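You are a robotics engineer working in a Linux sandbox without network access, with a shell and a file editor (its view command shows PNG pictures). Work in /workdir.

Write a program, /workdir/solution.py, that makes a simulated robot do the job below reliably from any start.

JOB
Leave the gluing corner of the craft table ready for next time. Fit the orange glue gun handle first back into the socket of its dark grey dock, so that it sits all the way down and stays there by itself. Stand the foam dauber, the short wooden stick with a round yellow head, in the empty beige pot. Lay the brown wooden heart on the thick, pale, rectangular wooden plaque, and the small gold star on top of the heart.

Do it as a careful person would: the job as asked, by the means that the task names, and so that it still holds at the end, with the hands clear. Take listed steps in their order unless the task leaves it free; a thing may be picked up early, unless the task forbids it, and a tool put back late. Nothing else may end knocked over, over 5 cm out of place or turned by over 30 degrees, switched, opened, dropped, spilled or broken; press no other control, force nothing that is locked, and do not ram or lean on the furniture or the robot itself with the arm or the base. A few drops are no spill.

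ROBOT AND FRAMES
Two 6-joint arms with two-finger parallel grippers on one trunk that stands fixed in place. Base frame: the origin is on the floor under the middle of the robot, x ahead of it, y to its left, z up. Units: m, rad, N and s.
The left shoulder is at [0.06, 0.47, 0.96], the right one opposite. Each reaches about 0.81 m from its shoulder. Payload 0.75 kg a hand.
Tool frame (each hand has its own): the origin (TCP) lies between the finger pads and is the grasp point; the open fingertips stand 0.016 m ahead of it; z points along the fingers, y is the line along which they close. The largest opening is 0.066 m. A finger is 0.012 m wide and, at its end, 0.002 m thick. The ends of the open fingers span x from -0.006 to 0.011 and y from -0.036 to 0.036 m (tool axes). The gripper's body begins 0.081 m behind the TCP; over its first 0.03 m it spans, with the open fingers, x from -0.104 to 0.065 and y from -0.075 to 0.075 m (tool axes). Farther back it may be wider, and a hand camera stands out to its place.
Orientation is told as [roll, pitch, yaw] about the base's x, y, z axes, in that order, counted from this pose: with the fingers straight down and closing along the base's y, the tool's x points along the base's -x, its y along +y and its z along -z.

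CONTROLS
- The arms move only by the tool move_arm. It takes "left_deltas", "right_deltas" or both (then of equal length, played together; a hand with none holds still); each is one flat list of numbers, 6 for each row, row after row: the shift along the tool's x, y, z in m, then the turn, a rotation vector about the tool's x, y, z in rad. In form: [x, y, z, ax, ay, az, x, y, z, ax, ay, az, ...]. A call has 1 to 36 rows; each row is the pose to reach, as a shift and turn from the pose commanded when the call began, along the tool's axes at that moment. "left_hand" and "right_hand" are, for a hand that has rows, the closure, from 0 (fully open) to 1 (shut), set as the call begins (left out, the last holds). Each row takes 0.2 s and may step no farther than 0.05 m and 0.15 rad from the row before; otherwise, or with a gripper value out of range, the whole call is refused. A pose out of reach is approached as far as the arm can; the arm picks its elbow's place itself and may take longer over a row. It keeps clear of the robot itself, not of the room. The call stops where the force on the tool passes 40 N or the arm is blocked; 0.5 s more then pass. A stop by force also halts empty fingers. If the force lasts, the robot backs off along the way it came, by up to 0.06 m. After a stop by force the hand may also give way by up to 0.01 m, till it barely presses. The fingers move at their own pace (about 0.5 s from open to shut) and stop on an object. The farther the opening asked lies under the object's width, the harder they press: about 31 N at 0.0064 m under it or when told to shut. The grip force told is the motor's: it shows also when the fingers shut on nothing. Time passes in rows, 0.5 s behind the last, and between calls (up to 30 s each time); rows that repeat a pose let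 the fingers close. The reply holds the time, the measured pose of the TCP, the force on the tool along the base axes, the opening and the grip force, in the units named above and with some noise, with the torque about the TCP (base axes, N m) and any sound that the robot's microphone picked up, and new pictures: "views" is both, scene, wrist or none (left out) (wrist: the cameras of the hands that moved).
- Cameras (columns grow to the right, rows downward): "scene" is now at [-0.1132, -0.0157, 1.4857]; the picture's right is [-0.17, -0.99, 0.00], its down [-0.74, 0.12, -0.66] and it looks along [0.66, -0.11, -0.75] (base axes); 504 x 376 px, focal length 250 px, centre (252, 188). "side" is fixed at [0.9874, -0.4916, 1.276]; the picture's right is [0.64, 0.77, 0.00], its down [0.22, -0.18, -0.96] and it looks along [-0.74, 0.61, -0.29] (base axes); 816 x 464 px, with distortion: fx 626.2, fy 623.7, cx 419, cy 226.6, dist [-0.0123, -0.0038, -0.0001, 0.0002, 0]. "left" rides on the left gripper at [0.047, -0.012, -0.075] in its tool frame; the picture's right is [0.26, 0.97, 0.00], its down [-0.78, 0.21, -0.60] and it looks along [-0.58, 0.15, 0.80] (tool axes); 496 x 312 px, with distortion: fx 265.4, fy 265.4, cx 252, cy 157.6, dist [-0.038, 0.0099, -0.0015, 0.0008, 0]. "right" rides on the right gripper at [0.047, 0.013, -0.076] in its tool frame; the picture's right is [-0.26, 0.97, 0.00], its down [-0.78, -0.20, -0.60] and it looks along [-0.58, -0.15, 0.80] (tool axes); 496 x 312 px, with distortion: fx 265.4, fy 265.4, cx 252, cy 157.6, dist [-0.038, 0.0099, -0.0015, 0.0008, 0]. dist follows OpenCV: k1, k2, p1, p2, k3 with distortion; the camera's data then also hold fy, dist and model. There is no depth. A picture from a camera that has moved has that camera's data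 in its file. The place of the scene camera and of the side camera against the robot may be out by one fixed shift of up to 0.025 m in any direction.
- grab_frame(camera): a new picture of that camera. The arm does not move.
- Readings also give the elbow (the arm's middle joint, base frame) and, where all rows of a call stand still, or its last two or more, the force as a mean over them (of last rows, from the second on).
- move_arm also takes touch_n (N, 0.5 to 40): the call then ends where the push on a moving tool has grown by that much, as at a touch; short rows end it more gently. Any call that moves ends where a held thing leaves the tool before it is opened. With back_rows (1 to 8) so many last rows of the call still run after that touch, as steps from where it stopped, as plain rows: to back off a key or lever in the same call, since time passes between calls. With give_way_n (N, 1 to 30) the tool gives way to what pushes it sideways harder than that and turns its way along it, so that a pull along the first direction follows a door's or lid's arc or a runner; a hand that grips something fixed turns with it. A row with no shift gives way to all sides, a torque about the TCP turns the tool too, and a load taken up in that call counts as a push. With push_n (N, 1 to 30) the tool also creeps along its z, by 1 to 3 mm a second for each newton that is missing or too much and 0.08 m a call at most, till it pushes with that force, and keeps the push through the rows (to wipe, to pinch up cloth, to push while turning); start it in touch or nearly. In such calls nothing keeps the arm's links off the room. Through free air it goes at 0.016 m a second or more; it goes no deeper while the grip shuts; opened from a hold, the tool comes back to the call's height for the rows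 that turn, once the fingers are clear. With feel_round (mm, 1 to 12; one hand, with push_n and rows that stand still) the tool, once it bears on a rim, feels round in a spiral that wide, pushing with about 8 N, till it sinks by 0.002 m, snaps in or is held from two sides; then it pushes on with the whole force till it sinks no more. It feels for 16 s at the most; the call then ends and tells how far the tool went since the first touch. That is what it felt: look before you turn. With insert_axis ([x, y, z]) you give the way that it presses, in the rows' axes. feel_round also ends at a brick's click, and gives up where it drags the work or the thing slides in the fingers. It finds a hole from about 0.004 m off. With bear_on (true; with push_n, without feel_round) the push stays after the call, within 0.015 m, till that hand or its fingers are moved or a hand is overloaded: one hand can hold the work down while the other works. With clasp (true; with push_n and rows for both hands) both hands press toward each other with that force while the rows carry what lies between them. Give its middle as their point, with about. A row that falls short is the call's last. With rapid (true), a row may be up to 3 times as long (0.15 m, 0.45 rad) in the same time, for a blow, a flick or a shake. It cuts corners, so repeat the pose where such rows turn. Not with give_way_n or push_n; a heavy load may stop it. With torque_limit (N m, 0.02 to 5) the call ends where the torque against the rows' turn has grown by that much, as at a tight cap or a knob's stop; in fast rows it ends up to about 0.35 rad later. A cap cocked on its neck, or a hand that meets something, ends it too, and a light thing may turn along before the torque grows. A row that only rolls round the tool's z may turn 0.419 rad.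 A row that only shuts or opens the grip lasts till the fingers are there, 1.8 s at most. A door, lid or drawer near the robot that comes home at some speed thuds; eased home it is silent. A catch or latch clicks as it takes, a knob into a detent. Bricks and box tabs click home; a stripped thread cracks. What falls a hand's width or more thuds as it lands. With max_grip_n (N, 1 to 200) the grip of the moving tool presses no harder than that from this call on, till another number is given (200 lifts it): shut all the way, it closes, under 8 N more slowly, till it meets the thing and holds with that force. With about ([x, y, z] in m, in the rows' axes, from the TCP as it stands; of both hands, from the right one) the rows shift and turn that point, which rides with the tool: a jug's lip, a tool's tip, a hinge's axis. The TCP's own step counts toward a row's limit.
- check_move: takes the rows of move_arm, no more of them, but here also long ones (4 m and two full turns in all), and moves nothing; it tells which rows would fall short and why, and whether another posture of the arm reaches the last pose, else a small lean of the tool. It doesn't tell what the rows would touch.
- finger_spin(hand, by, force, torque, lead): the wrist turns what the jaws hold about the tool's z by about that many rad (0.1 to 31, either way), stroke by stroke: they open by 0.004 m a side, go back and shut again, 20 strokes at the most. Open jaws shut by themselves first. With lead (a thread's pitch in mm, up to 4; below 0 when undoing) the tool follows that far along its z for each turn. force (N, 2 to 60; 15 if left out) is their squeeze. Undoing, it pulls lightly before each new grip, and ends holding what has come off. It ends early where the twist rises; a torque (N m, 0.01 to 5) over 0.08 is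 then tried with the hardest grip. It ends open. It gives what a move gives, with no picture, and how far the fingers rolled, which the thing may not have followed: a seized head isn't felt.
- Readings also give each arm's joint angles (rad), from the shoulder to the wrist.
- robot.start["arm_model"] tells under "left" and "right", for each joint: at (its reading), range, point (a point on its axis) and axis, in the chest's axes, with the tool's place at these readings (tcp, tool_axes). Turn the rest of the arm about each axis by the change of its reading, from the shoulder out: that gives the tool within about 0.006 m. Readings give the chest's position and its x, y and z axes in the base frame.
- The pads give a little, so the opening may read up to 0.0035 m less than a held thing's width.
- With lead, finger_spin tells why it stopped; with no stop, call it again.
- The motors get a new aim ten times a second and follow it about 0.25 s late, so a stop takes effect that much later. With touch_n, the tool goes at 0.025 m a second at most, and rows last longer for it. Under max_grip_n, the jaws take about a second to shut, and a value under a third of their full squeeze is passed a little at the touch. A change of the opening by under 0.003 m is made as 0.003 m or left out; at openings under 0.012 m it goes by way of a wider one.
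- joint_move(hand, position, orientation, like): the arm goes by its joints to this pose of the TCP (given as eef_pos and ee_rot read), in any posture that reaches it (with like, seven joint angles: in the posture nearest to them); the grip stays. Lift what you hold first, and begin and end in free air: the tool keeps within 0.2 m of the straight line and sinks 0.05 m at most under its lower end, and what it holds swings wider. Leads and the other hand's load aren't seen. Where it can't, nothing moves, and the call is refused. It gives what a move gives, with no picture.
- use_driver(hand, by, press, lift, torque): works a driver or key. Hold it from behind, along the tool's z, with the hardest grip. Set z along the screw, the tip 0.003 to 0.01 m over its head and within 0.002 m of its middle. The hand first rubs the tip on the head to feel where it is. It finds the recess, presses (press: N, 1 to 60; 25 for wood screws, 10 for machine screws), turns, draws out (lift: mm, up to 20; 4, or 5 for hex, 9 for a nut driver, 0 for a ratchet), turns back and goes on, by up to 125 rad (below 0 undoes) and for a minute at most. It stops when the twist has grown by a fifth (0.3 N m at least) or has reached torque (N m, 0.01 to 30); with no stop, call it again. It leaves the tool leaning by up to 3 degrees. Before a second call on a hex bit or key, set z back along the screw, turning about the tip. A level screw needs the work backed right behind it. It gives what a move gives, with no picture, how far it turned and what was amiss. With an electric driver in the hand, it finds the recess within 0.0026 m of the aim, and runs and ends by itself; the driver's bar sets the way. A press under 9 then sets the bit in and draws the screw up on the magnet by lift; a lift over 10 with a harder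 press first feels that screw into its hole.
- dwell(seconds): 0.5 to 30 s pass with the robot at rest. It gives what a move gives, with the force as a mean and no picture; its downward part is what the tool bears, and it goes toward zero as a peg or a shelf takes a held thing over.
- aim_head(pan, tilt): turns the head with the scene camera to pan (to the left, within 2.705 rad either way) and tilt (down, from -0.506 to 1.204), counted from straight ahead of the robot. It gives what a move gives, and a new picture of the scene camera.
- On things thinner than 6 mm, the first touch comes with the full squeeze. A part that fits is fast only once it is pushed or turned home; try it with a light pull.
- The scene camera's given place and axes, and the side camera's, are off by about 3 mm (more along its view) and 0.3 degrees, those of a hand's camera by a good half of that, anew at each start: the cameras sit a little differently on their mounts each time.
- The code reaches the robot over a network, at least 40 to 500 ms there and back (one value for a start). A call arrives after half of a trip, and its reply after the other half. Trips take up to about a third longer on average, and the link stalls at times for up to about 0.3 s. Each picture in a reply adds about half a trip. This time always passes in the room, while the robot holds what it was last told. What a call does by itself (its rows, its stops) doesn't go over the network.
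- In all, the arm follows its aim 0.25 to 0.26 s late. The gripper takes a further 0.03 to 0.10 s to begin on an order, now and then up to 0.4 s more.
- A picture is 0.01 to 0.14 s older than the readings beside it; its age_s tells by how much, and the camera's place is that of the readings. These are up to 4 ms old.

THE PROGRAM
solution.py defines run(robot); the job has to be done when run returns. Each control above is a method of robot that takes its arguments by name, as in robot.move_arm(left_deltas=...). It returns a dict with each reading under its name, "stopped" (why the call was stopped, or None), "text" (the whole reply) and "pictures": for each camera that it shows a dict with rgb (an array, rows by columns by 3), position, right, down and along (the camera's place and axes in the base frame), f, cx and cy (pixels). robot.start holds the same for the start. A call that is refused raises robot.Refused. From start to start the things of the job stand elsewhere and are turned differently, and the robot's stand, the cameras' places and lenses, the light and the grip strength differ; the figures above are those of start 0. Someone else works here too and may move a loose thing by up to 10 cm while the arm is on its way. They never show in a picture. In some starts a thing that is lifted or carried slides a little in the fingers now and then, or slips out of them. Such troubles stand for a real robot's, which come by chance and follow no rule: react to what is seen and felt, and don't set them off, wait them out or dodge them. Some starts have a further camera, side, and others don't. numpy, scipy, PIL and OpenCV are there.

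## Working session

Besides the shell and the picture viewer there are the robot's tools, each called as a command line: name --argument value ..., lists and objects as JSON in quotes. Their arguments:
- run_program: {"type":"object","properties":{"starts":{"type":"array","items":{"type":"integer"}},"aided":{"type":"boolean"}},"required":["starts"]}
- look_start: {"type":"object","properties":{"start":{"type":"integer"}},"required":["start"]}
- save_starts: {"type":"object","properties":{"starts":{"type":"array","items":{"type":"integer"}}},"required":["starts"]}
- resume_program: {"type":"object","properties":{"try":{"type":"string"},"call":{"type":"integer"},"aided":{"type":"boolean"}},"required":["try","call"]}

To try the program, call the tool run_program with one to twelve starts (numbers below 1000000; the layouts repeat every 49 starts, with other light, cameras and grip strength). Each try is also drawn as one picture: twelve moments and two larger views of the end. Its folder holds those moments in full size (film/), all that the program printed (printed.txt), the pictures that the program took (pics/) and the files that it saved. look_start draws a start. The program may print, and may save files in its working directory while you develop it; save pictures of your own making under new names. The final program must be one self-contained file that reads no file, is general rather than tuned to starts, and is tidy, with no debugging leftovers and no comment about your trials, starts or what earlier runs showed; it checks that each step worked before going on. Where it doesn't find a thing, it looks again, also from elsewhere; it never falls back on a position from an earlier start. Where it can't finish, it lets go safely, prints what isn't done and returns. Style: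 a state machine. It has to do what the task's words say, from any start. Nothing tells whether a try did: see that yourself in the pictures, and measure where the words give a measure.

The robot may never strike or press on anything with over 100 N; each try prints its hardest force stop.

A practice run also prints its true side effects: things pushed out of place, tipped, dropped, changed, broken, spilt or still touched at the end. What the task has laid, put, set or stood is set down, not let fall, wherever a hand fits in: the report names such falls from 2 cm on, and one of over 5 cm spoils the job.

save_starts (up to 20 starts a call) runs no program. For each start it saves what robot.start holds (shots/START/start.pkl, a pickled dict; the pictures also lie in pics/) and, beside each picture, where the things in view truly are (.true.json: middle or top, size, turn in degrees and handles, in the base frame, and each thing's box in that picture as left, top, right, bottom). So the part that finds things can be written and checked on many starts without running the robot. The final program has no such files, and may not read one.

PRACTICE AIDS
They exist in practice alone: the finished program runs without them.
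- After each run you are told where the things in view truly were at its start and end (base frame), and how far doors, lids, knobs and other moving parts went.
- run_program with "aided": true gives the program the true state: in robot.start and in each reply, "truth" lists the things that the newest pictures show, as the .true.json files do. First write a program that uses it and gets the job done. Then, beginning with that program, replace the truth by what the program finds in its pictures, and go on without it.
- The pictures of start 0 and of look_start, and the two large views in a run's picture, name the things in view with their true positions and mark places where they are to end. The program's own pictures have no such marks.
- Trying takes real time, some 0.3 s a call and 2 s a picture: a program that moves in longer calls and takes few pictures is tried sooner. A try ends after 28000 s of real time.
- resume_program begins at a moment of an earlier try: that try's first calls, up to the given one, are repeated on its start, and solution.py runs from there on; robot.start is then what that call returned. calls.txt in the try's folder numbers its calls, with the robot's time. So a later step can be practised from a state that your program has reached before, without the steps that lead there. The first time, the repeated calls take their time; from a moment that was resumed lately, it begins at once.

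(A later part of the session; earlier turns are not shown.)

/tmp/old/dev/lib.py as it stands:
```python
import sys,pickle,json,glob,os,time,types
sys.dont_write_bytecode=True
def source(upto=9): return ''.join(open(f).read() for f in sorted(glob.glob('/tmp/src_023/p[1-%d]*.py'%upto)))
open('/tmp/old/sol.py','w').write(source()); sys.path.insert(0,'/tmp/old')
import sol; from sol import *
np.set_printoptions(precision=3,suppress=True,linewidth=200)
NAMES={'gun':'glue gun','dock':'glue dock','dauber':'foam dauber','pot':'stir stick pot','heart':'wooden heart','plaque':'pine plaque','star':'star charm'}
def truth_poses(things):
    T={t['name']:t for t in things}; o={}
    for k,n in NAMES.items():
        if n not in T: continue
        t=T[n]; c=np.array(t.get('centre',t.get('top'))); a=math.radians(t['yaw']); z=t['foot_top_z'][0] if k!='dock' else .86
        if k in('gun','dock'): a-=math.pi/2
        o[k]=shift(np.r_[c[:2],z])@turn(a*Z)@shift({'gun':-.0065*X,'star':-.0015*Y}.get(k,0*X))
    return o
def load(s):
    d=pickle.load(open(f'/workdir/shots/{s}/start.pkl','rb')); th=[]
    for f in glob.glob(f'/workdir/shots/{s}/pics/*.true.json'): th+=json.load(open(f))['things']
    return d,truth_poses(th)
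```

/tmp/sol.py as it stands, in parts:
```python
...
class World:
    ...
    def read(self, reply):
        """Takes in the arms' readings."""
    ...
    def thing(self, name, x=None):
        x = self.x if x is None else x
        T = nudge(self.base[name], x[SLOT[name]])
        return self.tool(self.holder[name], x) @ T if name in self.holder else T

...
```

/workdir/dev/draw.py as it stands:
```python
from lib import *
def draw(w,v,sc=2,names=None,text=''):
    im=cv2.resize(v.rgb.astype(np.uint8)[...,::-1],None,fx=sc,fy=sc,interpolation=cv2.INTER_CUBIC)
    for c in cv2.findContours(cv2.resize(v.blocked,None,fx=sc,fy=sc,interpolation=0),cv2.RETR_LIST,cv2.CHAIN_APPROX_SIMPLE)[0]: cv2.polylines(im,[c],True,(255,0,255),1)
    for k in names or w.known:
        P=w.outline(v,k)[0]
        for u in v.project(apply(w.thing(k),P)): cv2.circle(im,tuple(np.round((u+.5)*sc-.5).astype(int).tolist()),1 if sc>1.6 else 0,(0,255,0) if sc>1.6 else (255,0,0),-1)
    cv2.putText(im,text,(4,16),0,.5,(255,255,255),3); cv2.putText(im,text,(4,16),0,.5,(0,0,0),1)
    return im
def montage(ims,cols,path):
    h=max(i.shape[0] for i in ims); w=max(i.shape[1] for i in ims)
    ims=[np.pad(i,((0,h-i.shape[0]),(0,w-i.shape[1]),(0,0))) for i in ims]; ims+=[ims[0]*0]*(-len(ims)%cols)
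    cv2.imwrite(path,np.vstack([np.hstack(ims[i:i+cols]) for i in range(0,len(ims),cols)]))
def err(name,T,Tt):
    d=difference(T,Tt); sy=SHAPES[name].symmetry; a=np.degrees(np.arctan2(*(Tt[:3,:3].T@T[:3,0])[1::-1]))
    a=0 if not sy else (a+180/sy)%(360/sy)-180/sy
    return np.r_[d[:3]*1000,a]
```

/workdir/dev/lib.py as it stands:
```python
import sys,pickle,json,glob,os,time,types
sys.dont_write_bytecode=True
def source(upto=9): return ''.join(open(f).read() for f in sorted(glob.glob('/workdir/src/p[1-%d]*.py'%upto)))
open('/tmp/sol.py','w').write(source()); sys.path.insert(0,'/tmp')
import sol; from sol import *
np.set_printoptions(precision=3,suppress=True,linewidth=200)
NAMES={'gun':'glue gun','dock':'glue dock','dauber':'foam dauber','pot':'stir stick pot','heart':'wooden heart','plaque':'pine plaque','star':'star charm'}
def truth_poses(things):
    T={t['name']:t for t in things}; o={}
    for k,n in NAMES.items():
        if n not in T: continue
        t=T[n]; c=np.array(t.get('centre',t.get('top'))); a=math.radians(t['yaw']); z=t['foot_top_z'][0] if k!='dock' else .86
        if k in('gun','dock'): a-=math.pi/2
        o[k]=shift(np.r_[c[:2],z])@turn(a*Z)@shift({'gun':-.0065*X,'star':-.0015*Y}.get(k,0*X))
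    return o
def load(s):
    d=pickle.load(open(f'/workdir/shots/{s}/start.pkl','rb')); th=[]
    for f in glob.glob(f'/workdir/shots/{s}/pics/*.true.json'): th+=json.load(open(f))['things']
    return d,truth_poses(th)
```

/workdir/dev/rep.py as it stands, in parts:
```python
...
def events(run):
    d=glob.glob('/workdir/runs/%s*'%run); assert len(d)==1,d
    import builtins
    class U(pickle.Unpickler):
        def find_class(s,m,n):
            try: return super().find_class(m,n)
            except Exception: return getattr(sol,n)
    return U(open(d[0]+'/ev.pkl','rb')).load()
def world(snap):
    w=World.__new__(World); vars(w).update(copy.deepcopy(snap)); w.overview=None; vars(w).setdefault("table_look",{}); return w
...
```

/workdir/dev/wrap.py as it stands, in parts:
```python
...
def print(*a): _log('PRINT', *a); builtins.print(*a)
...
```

```bash
cd /workdir/dev; export PYTHONPATH=.:$PYTHONPATH; cat plan4.py; cat lying.py; cat x_drop2.py; cat ../src/p6_motion.py; ls ../shots | tr '\n' ' '
```

```text
# planner coverage: plan4.py STEP mode(up|lie) stride per
from plan1 import *
k=int(sys.argv[1]); step=STEPS[k]; mode=sys.argv[2]; rng=np.random.default_rng(int(os.environ.get('R',1))); out=Counter(); bad=[]; ts=[]; edge=[]
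for s in range(int(os.environ.get('F',0)),40,int(sys.argv[3])):
    d,W0=load(s)
    if len(W0)<7: continue
    for st in STEPS[:k]: W0[st.thing]=W0[st.support]@shift(st.seat)
    for j in range(int(sys.argv[4])):
        W=dict(W0); sh=SHAPES[step.thing]
        if mode=='lie' or j:
            for _ in range(300):
                a=rng.uniform(0,7)
                if mode=='lie':
                    u=rng.uniform(0,1)**2; p=W0[step.thing][:3,3]*(1-u)+W0[step.support][:3,3]*u+rng.normal(0,.04,3); p[2]=TABLE
                    W[step.thing]=shift(p)@turn(a*Z)@sh.rests[rng.integers(1,len(sh.rests))]
                else: W[step.thing]=nudge(W0[step.thing],np.r_[rng.uniform(.03,.1)*np.array([math.cos(a),math.sin(a)]),0,0,0,rng.uniform(-.4,.4)])
                if clear(W,step.thing,.004 if mode=='lie' else .012): break
            else: continue
        r=''; W1=dict(W); info=[]
        for i in range(5):
            t=time.time(); P=CarryPlanner(mk(d,W),step); leg=P.plan(); ts.append(time.time()-t)
            if leg is None:
                r+='x' if P.plan_push() is None else 'p'; break
            r+=leg.side[0].upper() if W[step.thing][2,2]>.9 else leg.side[0]
            if leg.stop is None: break
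            W[step.thing]=leg.stop; L=apply(inv(W['dock']),leg.stop[:3,3]); edge.append((TABLE_EDGES-L[:2]).min()); info.append(round(edge[-1]*100))
        out[r]+=1; m=apply(W1[step.thing],sh.middle)
        if r[-1] in 'xp' or len(r)>3 or os.environ.get('V'): print(s,r,info,m[:2],'axis',W1[step.thing][:2,2].round(1),'%.0fs'%ts[-1],flush=True); bad.append((s,W1))
print(dict(out),'time',np.percentile(ts,[50,90,100]).round(1),'edge',np.percentile(edge or [0],[0,10,50]))
pickle.dump(bad,open('/tmp/bad_%s_%s.pkl'%(k,mode),'wb'))
# all grips of the gun: grasp, width, and how far the estimate of the hold was corrected afterwards
from rep import *
for d in sorted(glob.glob('/workdir/runs/*/ev.pkl')):
    run=d.split('/')[-2]
    if run<'012': continue
    try: ev=events(run)
    except Exception as x: continue
    calls={e[1]:e[4] for e in ev if e[0]=='call'}
    for i,e in enumerate(ev):
        if e[0]=='state' and e[2]=='GRIP':
            try: w,dd,j=pickle.loads(e[3])
            except Exception: continue
            if j['step']!=0: continue
            W=world(w); T=W.thing('gun')
            if T[2,2]>.8: continue
            side,g=j['leg'][:2]; n=e[1]; H0=inv(W.tool(side))@T; out=''
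            for f in ev[i+1:]:
                if f[0]=='state' and f[2] in('PLAN','RELEASE'): out+=' '+f[2]; break
                if f[0]=='hold' and 'gun' in f[2]['holder']:
                    s=difference(world(f[2]).in_hand('gun'),H0); out+=' %.0f'%(norm(s[3:])/DEG)
            print(run,n,side[0],'relay' if j['leg'][2] is not None else 'direct','at',(g[:3,3]*1000).round(),'y',g[:3,1].round(1),'z',g[:3,2].round(1),'w %.1f'%(calls[n+1][side+'_grip_width']*1000),'turn:',out)

# drops the thing once: DROPS[start key] = (thing, nth grip, rows sent after that grip)
def _key(job): return int(abs(job._start['left_eef_pos'][0]) * 1e4)
_send0 = Driver.send; _D = {'grips': 0, 'rows': 0, 'done': False, 'was': False}
def _send(self, side, aims, **o):
    name, nth, rows = DROP[0]
    held = self.world.holder.get(name) == side
    if held and not _D['was']: _D['grips'] += 1; _D['rows'] = 0
    _D['was'] = name in self.world.holder
    if held and not _D['done'] and (_D['grips'] == nth or not _JOB[0].leg.relay):
        if _D['rows'] + len(aims) > rows and len(aims) > 1:
            k = max(rows - _D['rows'], 1); _D['done'] = True; _log('  DROP')
            _send0(self, side, aims[:k])
            try: _send0(self, side, list(aims[k:k + 3]) or [aims[-1]], **{side + '_hand': 0.0})
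            finally: _send0(self, side, [self.aim[side]] * 3, **{side + '_hand': 1.0})
            _log('  truth', *truth({'gun': 'glue gun', 'dauber': 'foam', 'heart': 'heart', 'star': 'star'}[name]))
            return _send0(self, side, [self.aim[side]])
        _D['rows'] += len(aims)
    return _send0(self, side, aims, **o)
Driver.send = _send; DROP = []
def ONLY(job):
    rng = np.random.default_rng(int(abs(_EV[0][2]['left_eef_pos'][0] + 3 * _EV[0][2]['right_eef_pos'][1]) * 1e5))
    DROP.append(('gun', int(rng.integers(1, 3)), int(rng.integers(9, 22)))); _log('drop plan', DROP[0])
    job.given_up |= {s.thing for s in STEPS} - {'gun'}
    job.run()
# ---------------------------------------------------------------------------------- moving

FAST, GENTLE, SLOW = 0.036, 0.016, 0.006   # metres a row


class Setback(Exception):
    """A step didn't go as planned."""


class Lag:
    """How far each joint's reading trails its command: by a sag, and by friction against the way it last turned."""

    def __init__(self):
        friction = np.array([0.003, 0.019, 0.007, 0.003, 0.005, 0.004])
        self.mean = np.c_[[0, 0.008, 0, 0, 0.002, 0], friction]
        self.P = np.array([np.diag([0.006, 0.3 * play]) ** 2 for play in friction])
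        self.heading = np.zeros(6)

    def at(self, heading):
        return self.mean[:, 0] - heading * self.mean[:, 1]

    def learn(self, lag, wanted, moved):
        """Takes in the lag after a move; a joint that has stuck has more friction than its lag shows."""
        stuck = (abs(wanted) > 0.002) & (moved / np.where(wanted, wanted, 1) < 0.3)
        self.P[:, 0, 0] += 0.0015 ** 2 + (0.02 * norm(wanted)) ** 2
        H = np.c_[np.ones(6), -self.heading]
        PH = np.einsum('jab,jb->ja', self.P, H)
        gain = PH / ((H * PH).sum(1) + np.where(abs(wanted) > 0.002, 0.002, 0.01) ** 2)[:, None]
        self.mean += gain * (lag - 0.003 * stuck * self.heading - self.at(self.heading))[:, None]
        self.mean[:, 1] = np.clip(self.mean[:, 1], 0, 0.03)
        self.P -= gain[:, :, None] * PH[:, None, :]


def by_turns(start, path):
    """Shoulder and elbow of a stretched arm take turns in a short move in which they would work against each other."""
    shoulder, elbow = (path[-1] - start)[1:3]
    if path[-1][2] > STRETCHED or shoulder * elbow >= 0 or abs(elbow) > 0.12 or norm(path[-1] - start) > 0.25:
        return path
    raised = start + min(shoulder, 0) * np.array([0, 1, 0, 0, -1, 0]) + min(elbow, 0) * np.array([0, 0, 1, 0, -1, 0])
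    slack = 0.004 * np.array([0, -1, -1, 0, 2, 0])
    return joint_path([start, start + slack, raised + slack, raised, path[-1]], 0.004)


class Driver:
    """Moves the arms to true poses, making up for the sag and the friction of their joints."""

    def __init__(self, robot, world):
        self.robot, self.world = robot, world
        self.aim = {side: world.q[side].copy() for side in SIDES}
        self.lag = {side: Lag() for side in SIDES}

    def call(self, control, **arguments):
        try:
            reply = getattr(self.robot, control)(**arguments)
        except self.robot.Refused as refusal:
            raise Setback(f'{control} was refused: {refusal}') from refusal
        if 'left_eef_pos' in reply:
            self.world.read(reply)
        return reply

    def picture(self, camera):
        """A picture together with fresh readings."""
        side = camera if camera in SIDES else next(iter(self.world.holder.values()), 'left')
        reply = self.send(side, [self.aim[side]], views='wrist' if camera in SIDES else 'scene')
        return View(camera, reply['pictures'][camera])

    def send(self, side, aims, **options):
        """One call that commands these joint angles, a row for each."""
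        origin = inv(tool_pose(side, self.aim[side]))
        rows = [difference(origin @ tool_pose(side, q), IDENTITY) for q in aims]
        reply = self.call('move_arm', **{f'{side}_deltas': np.ravel(rows).tolist()}, **options)
        self.aim[side] = aims[-1]
        trouble = reply['stopped'] or ('out of reach' in reply['text'] and 'out of reach')
        if trouble:
            self.aim[side], self.lag[side] = self.world.q[side].copy(), Lag()
            raise Setback(f'the {side} arm was stopped: {trouble}')
        for name, holder in self.world.holder.items():
            if f'{holder}_hand' not in options and self.world.opening[holder] < GRASPS[name].widths[0]:
                raise Setback(f'the {name} has slipped out')
        return reply

    def follow(self, side, path, pace, learn=True, **options):
        """Moves the joint readings along a finely spaced path, easing in and out."""
        lag, start = self.lag[side], self.world.q[side]
        path, aims = by_turns(start, path), [self.aim[side]]
        for before, q in zip([start, *path], path):
            lag.heading = np.clip(lag.heading + (q - before) / 0.002, -1, 1)
            aims.append(q - lag.at(lag.heading))
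        poses = [tool_pose(side, q) for q in aims]
        steps = np.array([difference(a, b) for a, b in zip(poses[1:], poses)])
        effort = np.maximum(norm(steps[:, :3], axis=1) / pace, norm(steps[:, 3:], axis=1) / min(4 * pace, 0.115))
        marks = np.r_[0, np.cumsum(effort + 1e-9)]
        paces = np.minimum(np.convolve(np.ones(math.ceil(marks[-1])), [0.3, 0.4, 0.3]), 1)
        times = np.cumsum(paces) / paces.sum() * marks[-1]
        rows = np.array([np.interp(times, marks, column) for column in np.transpose(aims)]).T
        rows = np.vstack([rows, rows[-1], rows[-1]])
        for chunk in np.array_split(rows, math.ceil(len(rows) / 24)):
            self.send(side, chunk, **options)
        if learn:
            lag.learn(self.world.q[side] - self.aim[side], path[-1] - start, self.world.q[side] - start)

    def travel(self, side, goal, **options):
        """Goes by a free route to true joint angles."""
        world = self.world
        clutter = Clutter(world, side)
        vias = find_route(clutter, world.joints(side), goal, world.opening[side] if clutter.held else OPEN)
        if vias is None:
            raise Setback(f'there is no free way for the {side} arm')
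        path = joint_path(vias, 0.02) + world.q[side] - world.joints(side)
        play = 0.5 * self.lag[side].mean[:, 1]
        for k in reversed(range(len(path) - 1)):   # a joint can't follow reversals that are small against its friction
            path[k] = np.clip(path[k + 1], path[k] - play, path[k] + play)
        self.follow(side, path, 0.7 * FAST if clutter.held else FAST, **options)

    def slide(self, side, target, pace, **options):
        """Goes in a straight line to a true tool pose, as far as the joints allow."""
        start = self.world.tool(side)
        step = difference(target, start)
        count = int(max(norm(step[:3]) / 0.005, norm(step[3:]) / 0.03)) + 1
        poses = np.array([nudge(start, step * (k + 1) / count) for k in range(count)])
        limits = JOINT_LIMITS + [[-0.14], [0.14]]
        self.follow(side, np.clip(self.world.readings_for(side, poses), *limits), pace, **options)

    def arrive(self, side, target, pace, sideways, upright, point=PAD, **options):
        """Slides to a pose and corrects until a point of the tool is within both tolerances; returns what it is off."""
        if not np.isfinite(strain(side, target, 0.11)):
            raise Setback(f'the {side} arm would be overstretched')
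        heights = []
        for _ in range(4):
            self.slide(side, target, pace, **options)
            error = apply(self.world.tool(side), point) - apply(target, point)
            heights.append(error[2])
            if norm(error[:2]) < sideways and abs(error[2]) < upright:
                break
            if min(heights) > 0.005 and sum(heights[1:]) > 0.013:
                self.lag[side] = Lag()
                raise Setback(f'the {side} hand is held up by something under it')
            pace, options = SLOW, {}
        return error

    def set_fingers(self, side, opening, force=200):
        self.send(side, [self.aim[side]] * 5, **{f'{side}_hand': float(1 - opening / OPEN)}, max_grip_n=force)

    def park(self, side):
        if norm(self.world.q[side] - PARKED) > 0.2:
            self.travel(side, PARKED, learn=False, **{f'{side}_hand': 0.0})


0 1 10 11 12 13 14 15 16 17 18 19 2 20 21 22 23 24 25 26 27 28 29 3 30 31 32 33 34 35 36 37 38 39 4 5 6 7 8 9 
```

```bash
cd /workdir/dev; export PYTHONPATH=.:$PYTHONPATH; cat plan1.py | head -40; cat > falls.py <<'EOF'
# every fall of the gun: where it stood, and where it lay at the next plan
from rep import *
out=[]
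for d in sorted(glob.glob('/workdir/runs/*/ev.pkl')):
    run=d.split('/')[-2]
    if run<'012': continue
    log=open(d.replace('ev.pkl','log.txt')).read()
    if 'gun has slipped' not in log and 'DROP' not in log and 'left the' not in log: continue
    try: ev=events(run)
    except Exception as x: continue
    before=None; fell=False
    for e in ev:
        if e[0]!='state': continue
        try: w,dd,j=pickle.loads(e[3])
        except Exception: break
        if j['step']!=0: continue
        W=world(w)
        if e[2]=='GRIP': before=W.thing('gun')
        if e[2]=='RECOVER' and 'gun' in W.holder and W.opening[W.holder['gun']]<0.028: fell=True; at=W.thing('gun')
        if fell and e[2]=='PLAN' and 'gun' in W.confirmed and 'gun' not in W.holder:
            T=W.thing('gun'); fell=False; D=W.thing('dock')
            f=lambda T:'(%4.0f %4.0f %3.0f) yaw %4.0f'%(*(T[:3,3]*1000),math.degrees(math.atan2(T[1,0],T[0,0])))
            print(run,'forced' if 'DROP' in log else 'real  ',f(before),'at',f(at),'->',f(T),'z',T[:3,2].round(1)); out.append((run,{n:W.thing(n) for n in W.known}))
pickle.dump(out,open('/workdir/dev/falls.pkl','wb'))
EOF
time python falls.py
```

```text
# planner coverage with moved things
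from lib import *
def bare(s,name):
    G=grid(*WORK_AREA,.025)+TABLE*Z; L=apply(inv(s.thing('dock')),G)
    return [np.r_[s.thing(name)[:2,3],TABLE]]+list(G[(L[:,1]<.25)&(L[:,1]>-.1)&(L[:,0]<.28)&(L[:,0]>-.03)&(FITTINGS.gaps(L)>.04)])
World.bare_spots=bare
def clear(W,n,m):
    P=apply(W[n],SHAPES[n].solids.points); L=apply(inv(W['dock']),P)
    if CORNER.gaps(L).max()>-.005 or FITTINGS.gap(L)<m: return False
    return all(min(SHAPES[o].solids.gap(apply(inv(W[o]),P)),SHAPES[n].solids.gap(apply(inv(W[n])@W[o],SHAPES[o].solids.points)))>m for o in W if o!=n)
def mk(d,W):
    w=World(d)
    for s in SIDES: w.q[s]=PARKED.copy()
    for n in W: w.put(n,W[n],NEWLY_FOUND)
    return w
if __name__=='__main__':
  k=int(sys.argv[1]); rng=np.random.default_rng(1); step=STEPS[k]; out=Counter(); bad=[]
  for s in range(40):
    d,W0=load(s)
    if len(W0)<7: continue
    for st in STEPS[:k]: W0[st.thing]=W0[st.support]@shift(st.seat)
    for mv in [None]+[step.thing]*int(sys.argv[2])+[step.support]*(k in (1,2))*int(sys.argv[3]):
        W=dict(W0)
        if mv:
            for _ in range(100):
                a=rng.uniform(0,7); W[mv]=nudge(W0[mv],np.r_[rng.uniform(.03,.1)*np.array([math.cos(a),math.sin(a)]),0,0,0,rng.uniform(-.4,.4)])
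                if clear(W,mv,.012): break
            else: continue
        t=time.time(); leg=CarryPlanner(mk(d,W),step).plan(); r='none' if leg is None else 'relay' if leg.relay else leg.side; out[mv,r]+=1
        if leg is None: bad.append((s,mv,W)); print(s,mv,W[step.thing][:2,3],round(math.atan2(W[step.thing][1,0],W[step.thing][0,0])/DEG),W[step.support][:2,3],flush=True)
  print(step.thing,sorted(out.items(),key=str)); pickle.dump(bad,open('/tmp/bad%d.pkl'%k,'wb'))
016_start9 real   ( 569  -64 860) yaw   93 at ( 567  -64 893) yaw   93 -> ( 560  -72 875) yaw   94 z [1.  0.1 0. ]
017_start14 forced ( 568  -67 860) yaw   90 at ( 568  -66 899) yaw   90 -> ( 564  -70 860) yaw   93 z [-0.  0.  1.]
017_start14 forced ( 563  -69 860) yaw   93 at ( 559  -70 894) yaw   93 -> ( 546  -84 875) yaw   82 z [-1.   0.1  0. ]
017_start16 forced ( 439   45 860) yaw  101 at ( 501   91 907) yaw  134 -> ( 444  132 875) yaw   54 z [-0.8  0.6  0. ]
022_start28 real   ( 442 -106 861) yaw  146 at ( 444 -105 896) yaw  146 -> ( 443 -100 860) yaw  140 z [0. 0. 1.]
023_start33 real   ( 440   -3 860) yaw  115 at ( 438   -4 901) yaw  115 -> ( 439   11 880) yaw  100 z [-0.1  0.8  0.6]
024_start39 real   ( 571  -60 860) yaw   90 at ( 508  -31 913) yaw  102 -> ( 558  -52 882) yaw   86 z [0.  0.8 0.6]
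025_start60 real   ( 574  -58 860) yaw   90 at ( 573  -57 894) yaw   91 -> ( 572  -72 875) yaw   90 z [1. 0. 0.]
025_start63 real   ( 440  -54 860) yaw  129 at ( 440  -52 895) yaw  129 -> ( 417  -87 889) yaw  109 z [-0.9 -0.3  0.1]
025_start68 real   ( 575  -63 860) yaw   90 at ( 574  -60 895) yaw   90 -> ( 573  -69 860) yaw   90 z [-0.  0.  1.]
025_start69 real   ( 439 -103 860) yaw  144 at ( 452  -95 920) yaw  146 -> ( 432  -25 875) yaw -162 z [-0.3  1.   0. ]
026_start69 forced ( 574 -113 860) yaw   89 at ( 571 -111 898) yaw   90 -> ( 567 -114 860) yaw   80 z [-0. -0.  1.]
026_start69 forced ( 441 -104 860) yaw  144 at ( 440 -105 897) yaw  143 -> ( 441 -103 860) yaw  140 z [-0.  0.  1.]
026_start70 forced ( 575  -60 860) yaw   90 at ( 508  -38 914) yaw  105 -> ( 625  -38 876) yaw   61 z [ 0.9 -0.5 -0. ]
026_start71 forced ( 540   -5 861) yaw  100 at ( 532   37 932) yaw  110 -> ( 461   20 878) yaw   38 z [-0.6  0.8  0. ]
026_start71 forced ( 489   43 860) yaw -162 at ( 588   69 939) yaw -170 -> ( 472  -71 891) yaw -179 z [ 0. -1.  0.]
026_start71 forced ( 491   -4 860) yaw -145 at ( 488   -2 898) yaw -145 -> ( 488   -2 880) yaw -135 z [-0.6 -0.6  0.6]
026_start72 forced ( 574  -64 860) yaw   90 at ( 463  -52 908) yaw  115 -> ( 546  -39 875) yaw   84 z [ 1.  -0.1  0. ]
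026_start73 forced ( 566  -60 860) yaw   89 at ( 472  -57 908) yaw  119 -> ( 544  -56 880) yaw  111 z [0.9 0.4 0. ]
026_start74 forced ( 569  -11 860) yaw   89 at ( 516   -7 915) yaw  100 -> ( 583   -8 875) yaw   96 z [1.  0.1 0. ]
026_start76 forced ( 440   72 861) yaw  105 at ( 558  136 931) yaw  159 -> ( 467   28 897) yaw  132 z [-0.7 -0.7 -0.1]
026_start77 forced ( 567 -111 860) yaw   90 at ( 566 -111 899) yaw   90 -> ( 547 -103 875) yaw   93 z [1.  0.1 0. ]
026_start77 forced ( 465  -78 860) yaw  165 at ( 601   30 925) yaw  178 -> ( 477 -172 883) yaw  106 z [-1.  -0.3  0.1]
026_start79 forced ( 569 -114 860) yaw   89 at ( 525 -129 915) yaw  111 -> ( 557 -110 880) yaw   86 z [0.  0.8 0.7]
026_start80 forced ( 571  -60 860) yaw   90 at ( 465  -54 909) yaw  115 -> ( 526  -19 875) yaw   75 z [ 1.  -0.3  0. ]
real	0m3.882s
user	0m2.996s
sys	0m0.777s
```

```bash
cd /workdir; sed -n 1,330p src/p4_world.py
```

```text
# ---------------------------------------------------------------------------------- the filter

BLOCKS = [(side, part) for side in SIDES for part in ('joints', 'flex', 'mount')] + ['scene', *SHAPES]
SLOT = {block: np.arange(6 * k, 6 * k + 6) for k, block in enumerate(BLOCKS)}
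STATES = 6 * len(BLOCKS)
IDENTITY = np.eye(4)


def spread(shifts, degrees):
    """The covariance of a pose from its standard deviations."""
    return np.diag(np.r_[np.broadcast_to(shifts, 3), np.broadcast_to(degrees, 3) * DEG] ** 2)


FLEX = spread(0.0008, 0.2)
NEWLY_FOUND = spread((0.015, 0.015, 0.0004), (0.3, 0.3, 12))
TUMBLED = spread((0.015, 0.015, 0.008), 12)
SET_DOWN = spread((0.003, 0.003, 0.0015), (1.2, 1.2, 4))
IN_FINGERS = spread((0.002, 0.0008, 0.002), (2.5, 5, 2.5))

# The three edges of a finger that its own camera sees against the room.
FINGER_EDGES = np.array([((0.0058, 0.0001, 0.0159), (0.0008, 0.0001, 0.0159)),
                         ((-0.0039, 0.0007, 0.0098), (-0.0176, 0.0045, -0.0289)),
                         ((0.0092, 0.0052, 0.0096), (0.0162, 0.0198, -0.0246))])


class Evidence(namedtuple('Evidence', 'share edges colour')):
    """The share of a thing's outline in view, and the shares of that and of its colours that a picture bears out."""

    @property
    def score(self):
        return self.edges * (0.55 + 0.45 * self.colour)

    def is_plain(self, name):
        """Whether it is beyond doubt; the grain of the wood can mimic the star's short edges."""
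        return self.share > 0.5 and self.edges > (0.55 if name == 'star' else 0.45)


# Under the first score a thing is gone; over the second it is seen; over the third it is accepted at a new place.
SCORES = {'dock': (0.25, 0.40, 0.52), 'gun': (0.22, 0.38, 0.52), 'heart': (0.25, 0.42, 0.56), 'pot': (0.25, 0.42, 0.52),
          'dauber': (0.25, 0.42, 0.52), 'plaque': (0.20, 0.35, 0.48), 'star': (0.20, 0.36, 0.50)}


def read_pose(reply, side):
    T = shift(reply[f'{side}_eef_pos'])
    T[:3, :3] = Rotation.from_euler('xyz', reply[f'{side}_ee_rot']).as_matrix()
    return T @ FINGERS_DOWN


class World:
    """The true poses of hands, cameras and things, as far as readings and pictures tell them.

    An arm's state is an offset for each joint, a small flex of the tool that fades as the arm moves,
    and the error of its camera's mount. A thing's state nudges a base pose, on the table or in a hand.
    """

    def __init__(self, start):
        self.x, self.P = np.zeros(STATES), np.zeros((STATES, STATES))
        self.base, self.holder, self.known, self.confirmed = {}, {}, set(), set()
        self.q, self.opening, self.table_look, self.overview = {}, {}, {}, None
        self.reset('scene', spread(0.013, 0.4))
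        for side in SIDES:
            self.reset((side, 'joints'), np.diag(np.radians([1.2, 0.8, 0.8, 3.2, 1.0, 3.0]) ** 2))
            self.reset((side, 'flex'), FLEX)
            self.reset((side, 'mount'), spread(0.0018, 0.25))
        self.read(start)
        self.mount = {side: inv(read_pose(start, side)) @ View(side, start['pictures'][side]).given for side in SIDES}

    def fork(self):
        twin = copy.copy(self)
        for field in ('x', 'P', 'base', 'holder', 'known'):
            setattr(twin, field, getattr(self, field).copy())
        return twin

    def reset(self, block, covariance):
        slot = SLOT[block]
        self.x[slot] = self.P[slot] = self.P[:, slot] = 0
        self.loosen(block, covariance)

    def loosen(self, block, covariance):
        self.P[np.ix_(SLOT[block], SLOT[block])] += covariance

    def read(self, reply):
        """Takes in the arms' readings."""
        for side in SIDES:
            q = joint_angles(side, read_pose(reply, side))
            travel = norm(q - self.q.get(side, q))
            kept, flex = math.exp(-travel / 0.5), SLOT[side, 'flex']
            self.x[flex] *= kept
            self.P[flex] *= kept
            self.P[:, flex] *= kept
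            self.loosen((side, 'flex'), (1 - kept ** 2) * FLEX)
            self.loosen((side, 'joints'), travel * (0.05 * DEG) ** 2 * np.eye(6))
            self.q[side], self.opening[side] = q, reply[f'{side}_grip_width']

    # Poses, at the present state or at another one.

    def joints(self, side):
        return self.q[side] + self.x[SLOT[side, 'joints']]

    def tool(self, side, x=None):
        x = self.x if x is None else x
        return tool_pose(side, self.q[side] + x[SLOT[side, 'joints']]) @ nudge(IDENTITY, x[SLOT[side, 'flex']])

    def readings_for(self, side, tool):
        """The joint readings at which the tool truly has this pose."""
        unflexed = tool @ inv(nudge(IDENTITY, self.x[SLOT[side, 'flex']]))
        return joint_angles(side, unflexed) - self.x[SLOT[side, 'joints']]

    def camera(self, view, x):
        if view.camera == 'scene':
            return nudge(view.given, x[SLOT['scene']])
        side = view.camera
        return self.tool(side, x) @ nudge(inv(tool_pose(side, self.q[side])) @ view.given, x[SLOT[side, 'mount']])

    def in_hand(self, name):
        return nudge(self.base[name], self.x[SLOT[name]])

    def thing(self, name, x=None):
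        x = self.x if x is None else x
        T = nudge(self.base[name], x[SLOT[name]])
        return self.tool(self.holder[name], x) @ T if name in self.holder else T

    def things(self, without=()):
        """The poses of the things that aren't held, also of those that have gone missing from there."""
        return {name: self.thing(name) for name in self.base if name not in without and name not in self.holder}

    def is_mapped(self):
        """Whether the places of all the tall things are sure."""
        return all(self.is_sure(name) for name, shape in SHAPES.items() if shape.height > 0.05)

    def is_sure(self, name):
        return name in self.holder or name in self.known & self.confirmed

    def arm(self, side, with_load=False):
        load = [(SHAPES[name].solids, self.thing(name)) for name in self.holder if self.holder[name] == side]
        return arm_parts(side, self.joints(side), self.opening[side]) + (load if with_load else [])

    def jacobian(self, pose_at, blocks):
        J, here = np.zeros((6, STATES)), pose_at(self.x)
        for k in np.concatenate([SLOT[block] for block in blocks if block in SLOT]):
            x = self.x.copy()
            x[k] += 1e-4
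            J[:, k] = difference(pose_at(x), here) / 1e-4
        return J

    def thing_jacobian(self, name):
        side = self.holder.get(name)
        return self.jacobian(lambda x: self.thing(name, x), [name, (side, 'joints'), (side, 'flex')])

    def camera_jacobian(self, view):
        blocks = [view.camera] + [(view.camera, part) for part in ('joints', 'flex', 'mount')]
        return self.jacobian(lambda x: self.camera(view, x), blocks)

    # What happens to things.

    def put(self, name, pose, covariance):
        self.holder.pop(name, None)
        self.base[name] = pose
        self.known.add(name)
        self.reset(name, covariance)

    def hold(self, name, side, in_hand):
        self.put(name, in_hand, np.zeros((6, 6)))
        self.holder[name] = side
        self.may_slide(name, 1.0)

    def may_slide(self, name, scale):
        """Allows for a held thing having shifted or turned about the fingertips."""
        lever = np.eye(6)
        lever[:3, 3:] = np.cross(np.eye(3), self.in_hand(name)[:3, 3] - PAD).T
        self.loosen(name, scale ** 2 * lever @ IN_FINGERS @ lever.T)

    # Pictures.

    def prepare(self, view):
        """Sets a view's pose, masks the robot in it and samples the table's colour."""
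        view.pose = self.camera(view, self.x)
        view.blocked[:] = 0
        for side in SIDES:
            doubt = math.sqrt(self.P[(SLOT[side, 'joints'][3],) * 2]) * 0.3 + 0.006
            parts = self.arm(side)
            if side == view.camera:
                parts = [(FINGER_BODY, T) for T in finger_poses(self.tool(side), self.opening[side])]
                doubt = 0.0012 + 2 * math.sqrt(self.P[(SLOT[side, 'mount'][0],) * 2])
            for body, T in parts:
                for frame in body.frames:
                    view.block(apply(T, frame), min(doubt / view.pixel_size(T[:3, 3]), 30))
        table = self.table_points(0.012, 0.012)
        table = table[self.unhidden(view, table)]
        self.table_look[view.camera] = view.sample_table(table, self.table_look.get(view.camera))

    def table_points(self, step, margin):
        """Points on the free part of the table's corner, or all over the work area while the dock is unknown."""
        points = grid(*WORK_AREA, step) + TABLE * Z
        if 'dock' not in self.known:
            return points
        local = apply(inv(self.thing('dock')), points)
        return points[(CORNER.gaps(local) < -margin) & (FITTINGS.gaps(local) > margin)]

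    def unhidden(self, view, points, owner=None):
        """Which points of a thing, or of the table, show. A held thing is near the camera and gets a margin."""
        shown = view.shows(points)
        for name in self.known:
            T = inv(self.thing(name))
            margin = 0.003 if self.holder.get(name) == view.camera and name != owner else -0.0008
            if shown.any():
                shown[shown] = ~SHAPES[name].solids.hides(apply(T, view.eye), apply(T, points[shown]), margin)
        return shown

    def outline(self, view, name):
        """A thing's visible edge samples, in its own frame, and their share of all that could show from there."""
        T, shape = self.thing(name), SHAPES[name]
        eye = apply(inv(T), view.eye)
        points, directions = shape.contour(eye)
        shown, covered = self.unhidden(view, apply(T, points), name), shape.solids.hides(eye, points)
        if CONTAINER.get(name) in self.known:
            into = inv(self.thing(CONTAINER[name])) @ T
            if norm(into[:2, 3]) < 0.03 and into[2, 2] > 0.9:
                container, inside = SHAPES[CONTAINER[name]], apply(into, points)
                covered |= container.solids.hides(apply(into, eye), inside) | (inside[:, 2] < container.height)
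                shown &= ~covered
        return points[shown], directions[shown], shown.sum() / max((~covered).sum(), 1)

    def evidence(self, view, name):
        T, shape = self.thing(name), SHAPES[name]
        points, directions, share = self.outline(view, name)
        if len(points) < 8:
            return Evidence(0.0, 0.0, 0.0)
        points = apply(T, points)
        offsets, strengths = view.find_edges(view.project(points), view.across(points, directions @ T[:3, :3].T)[0], 2)
        tolerance = max(0.9, 0.0008 / view.pixel_size(points.mean(0)))
        edges = np.mean(view.sureness(strengths) * np.exp(-(offsets / tolerance) ** 4))
        spots = apply(T, shape.spot)
        shown = self.unhidden(view, spots + unit(view.eye - spots) * shape.spot_depth[:, None], name)
        shown &= np.bincount(shape.spot_colour, shown)[shape.spot_colour] > 1
        colour = view.colour_fit(spots[shown], shape.spot_colour[shown], np.zeros((1, 3)))[0] if shown.any() else 0.6
        return Evidence(share, edges, colour)

    def is_gone(self, view, name, share=0.6):
        """Whether a thing is plainly missing from a view that should show this share of it."""
        evidence = self.evidence(view, name)
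        return evidence.share > share and evidence.score < SCORES[name][0]

    def correct(self, prior, J, errors, weights, scale):
        """One robust step from the present state toward the measured errors; returns the information used."""
        step = np.zeros(STATES)
        for _ in range(4):
            weighted = J.T * (weights / (1 + ((errors - J @ step) / scale) ** 2) ** 2)
            information = weighted @ J
            step = np.linalg.solve(np.eye(STATES) + self.P @ information, self.P @ weighted @ errors + prior - self.x)
        self.x = self.x + step
        return information

    def settle_on(self, information):
        self.P = np.linalg.solve(np.eye(STATES) + self.P @ information, self.P)
        self.P = (self.P + self.P.T) / 2

    @staticmethod
    def edge_rows(view, points, directions, pose, pose_jacobian, camera_jacobian):
        """Pixels and normals of edge samples given in a moving frame, and how the state shifts them."""
        points = apply(pose, points)
        normals, rates = view.across(points, directions @ pose[:3, :3].T)
        J = (np.c_[rates, np.cross(points - pose[:3, 3], rates)] @ pose_jacobian
             - np.c_[rates, np.cross(points - view.eye, rates)] @ camera_jacobian)
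        return view.project(points), normals, J

    def fit(self, view, names, reaches, prior=None):
        """Updates the state from the edges of these things, seeking them within ever smaller reaches."""
        prior = self.x.copy() if prior is None else prior
        camera, moves = self.camera_jacobian(view), {name: self.thing_jacobian(name) for name in names}
        information = np.zeros((STATES, STATES))
        for count, reach in enumerate(reaches):
            view.pose = self.camera(view, self.x)
            if count % 3 == 0:
                outlines = {name: self.outline(view, name)[:2] for name in names}
            rows = [self.edge_rows(view, *outlines[name], self.thing(name), moves[name], camera) for name in names]
            if sum(len(row[0]) for row in rows) < 8:
                break
            pixels, normals, J = (np.concatenate(column) for column in zip(*rows))
            offsets, strengths = view.find_edges(pixels, normals, reach)
            information = self.correct(prior, J, offsets, 0.6 * view.sureness(strengths), 0.4 + 0.3 * reach)
        self.settle_on(information)
        view.pose = self.camera(view, self.x)

    def fit_fingers(self, view):
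        """Finds where a hand's camera sits from the edges of the open fingers."""
        side, prior = view.camera, self.x.copy()
        points = np.concatenate([np.linspace(a, b, count) for (a, b), count in zip(FINGER_EDGES, (4, 12, 12))])
        directions = np.repeat(unit(FINGER_EDGES[:, 1] - FINGER_EDGES[:, 0]), (4, 12, 12), 0)
        camera = self.camera_jacobian(view)
        moves = self.jacobian(lambda x: self.tool(side, x), [(side, 'joints'), (side, 'flex')])
        for reach in (14, 10, 7, 5, 3, 3):
            view.pose = self.camera(view, self.x)
            rows = [self.edge_rows(view, apply(T, points), directions @ T[:3, :3].T, self.tool(side), moves, camera)
                    for T in finger_poses(IDENTITY, self.opening[side])]
            pixels, normals, J = (np.concatenate(column) for column in zip(*rows))
            offsets = view.find_edges(pixels, normals, reach)[0]
            beside = [view.at(view.image, pixels + (offsets + d)[:, None] * normals).max(1) for d in (-4, 4)]
            clear = ((np.minimum(*beside) < 0.5) & (np.maximum(*beside) > 0.62)
                     & ((pixels > 8) & (pixels < view.size - 8)).all(1))
            information = self.correct(prior, J, offsets, 0.6 * clear, reach / 3)
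        self.settle_on(information)

    def align(self, view, names):
        """Where the camera's pose is much in doubt, brings the outlines of the things roughly onto the picture."""
        camera, prior = self.camera_jacobian(view), self.x.copy()
        outlines = [(name, *self.outline(view, name)[:2], self.thing_jacobian(name)) for name in names]
        outlines = [outline for outline in outlines if len(outline[1])]
        if not outlines:
            return

        def rows():
            """Two rows for each sample, one for either direction in the picture."""
            found = []
            for axis, (name, samples, _, moves) in itertools.product(view.pose[:3, :2].T, outlines):
                T = self.thing(name)
                found.append(self.edge_rows(view, samples, 0 * samples + axis @ T[:3, :3], T, moves, camera))
            return [np.concatenate(column) for column in zip(*found)]

        J = rows()[2]
        doubt = np.sqrt(np.median(((J @ self.P) * J).sum(1)))
        if doubt < 2.5:
            return
        points = np.vstack([apply(self.thing(name), samples) for name, samples, _, _ in outlines])
        directions = np.vstack([along @ self.thing(name)[:3, :3].T for name, _, along, _ in outlines])
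        fitting = view.overlay(points, directions, int(min(3.5 * doubt + 4, 75)), min(0.8 * doubt, 8) * DEG)
        for _ in range(3):
            pixels, normals, J = rows()
            self.correct(prior, J, ((np.vstack([fitting] * 2) - pixels) * normals).sum(1), 4.0 / len(J), 1e3)
            view.pose = self.camera(view, self.x)
```

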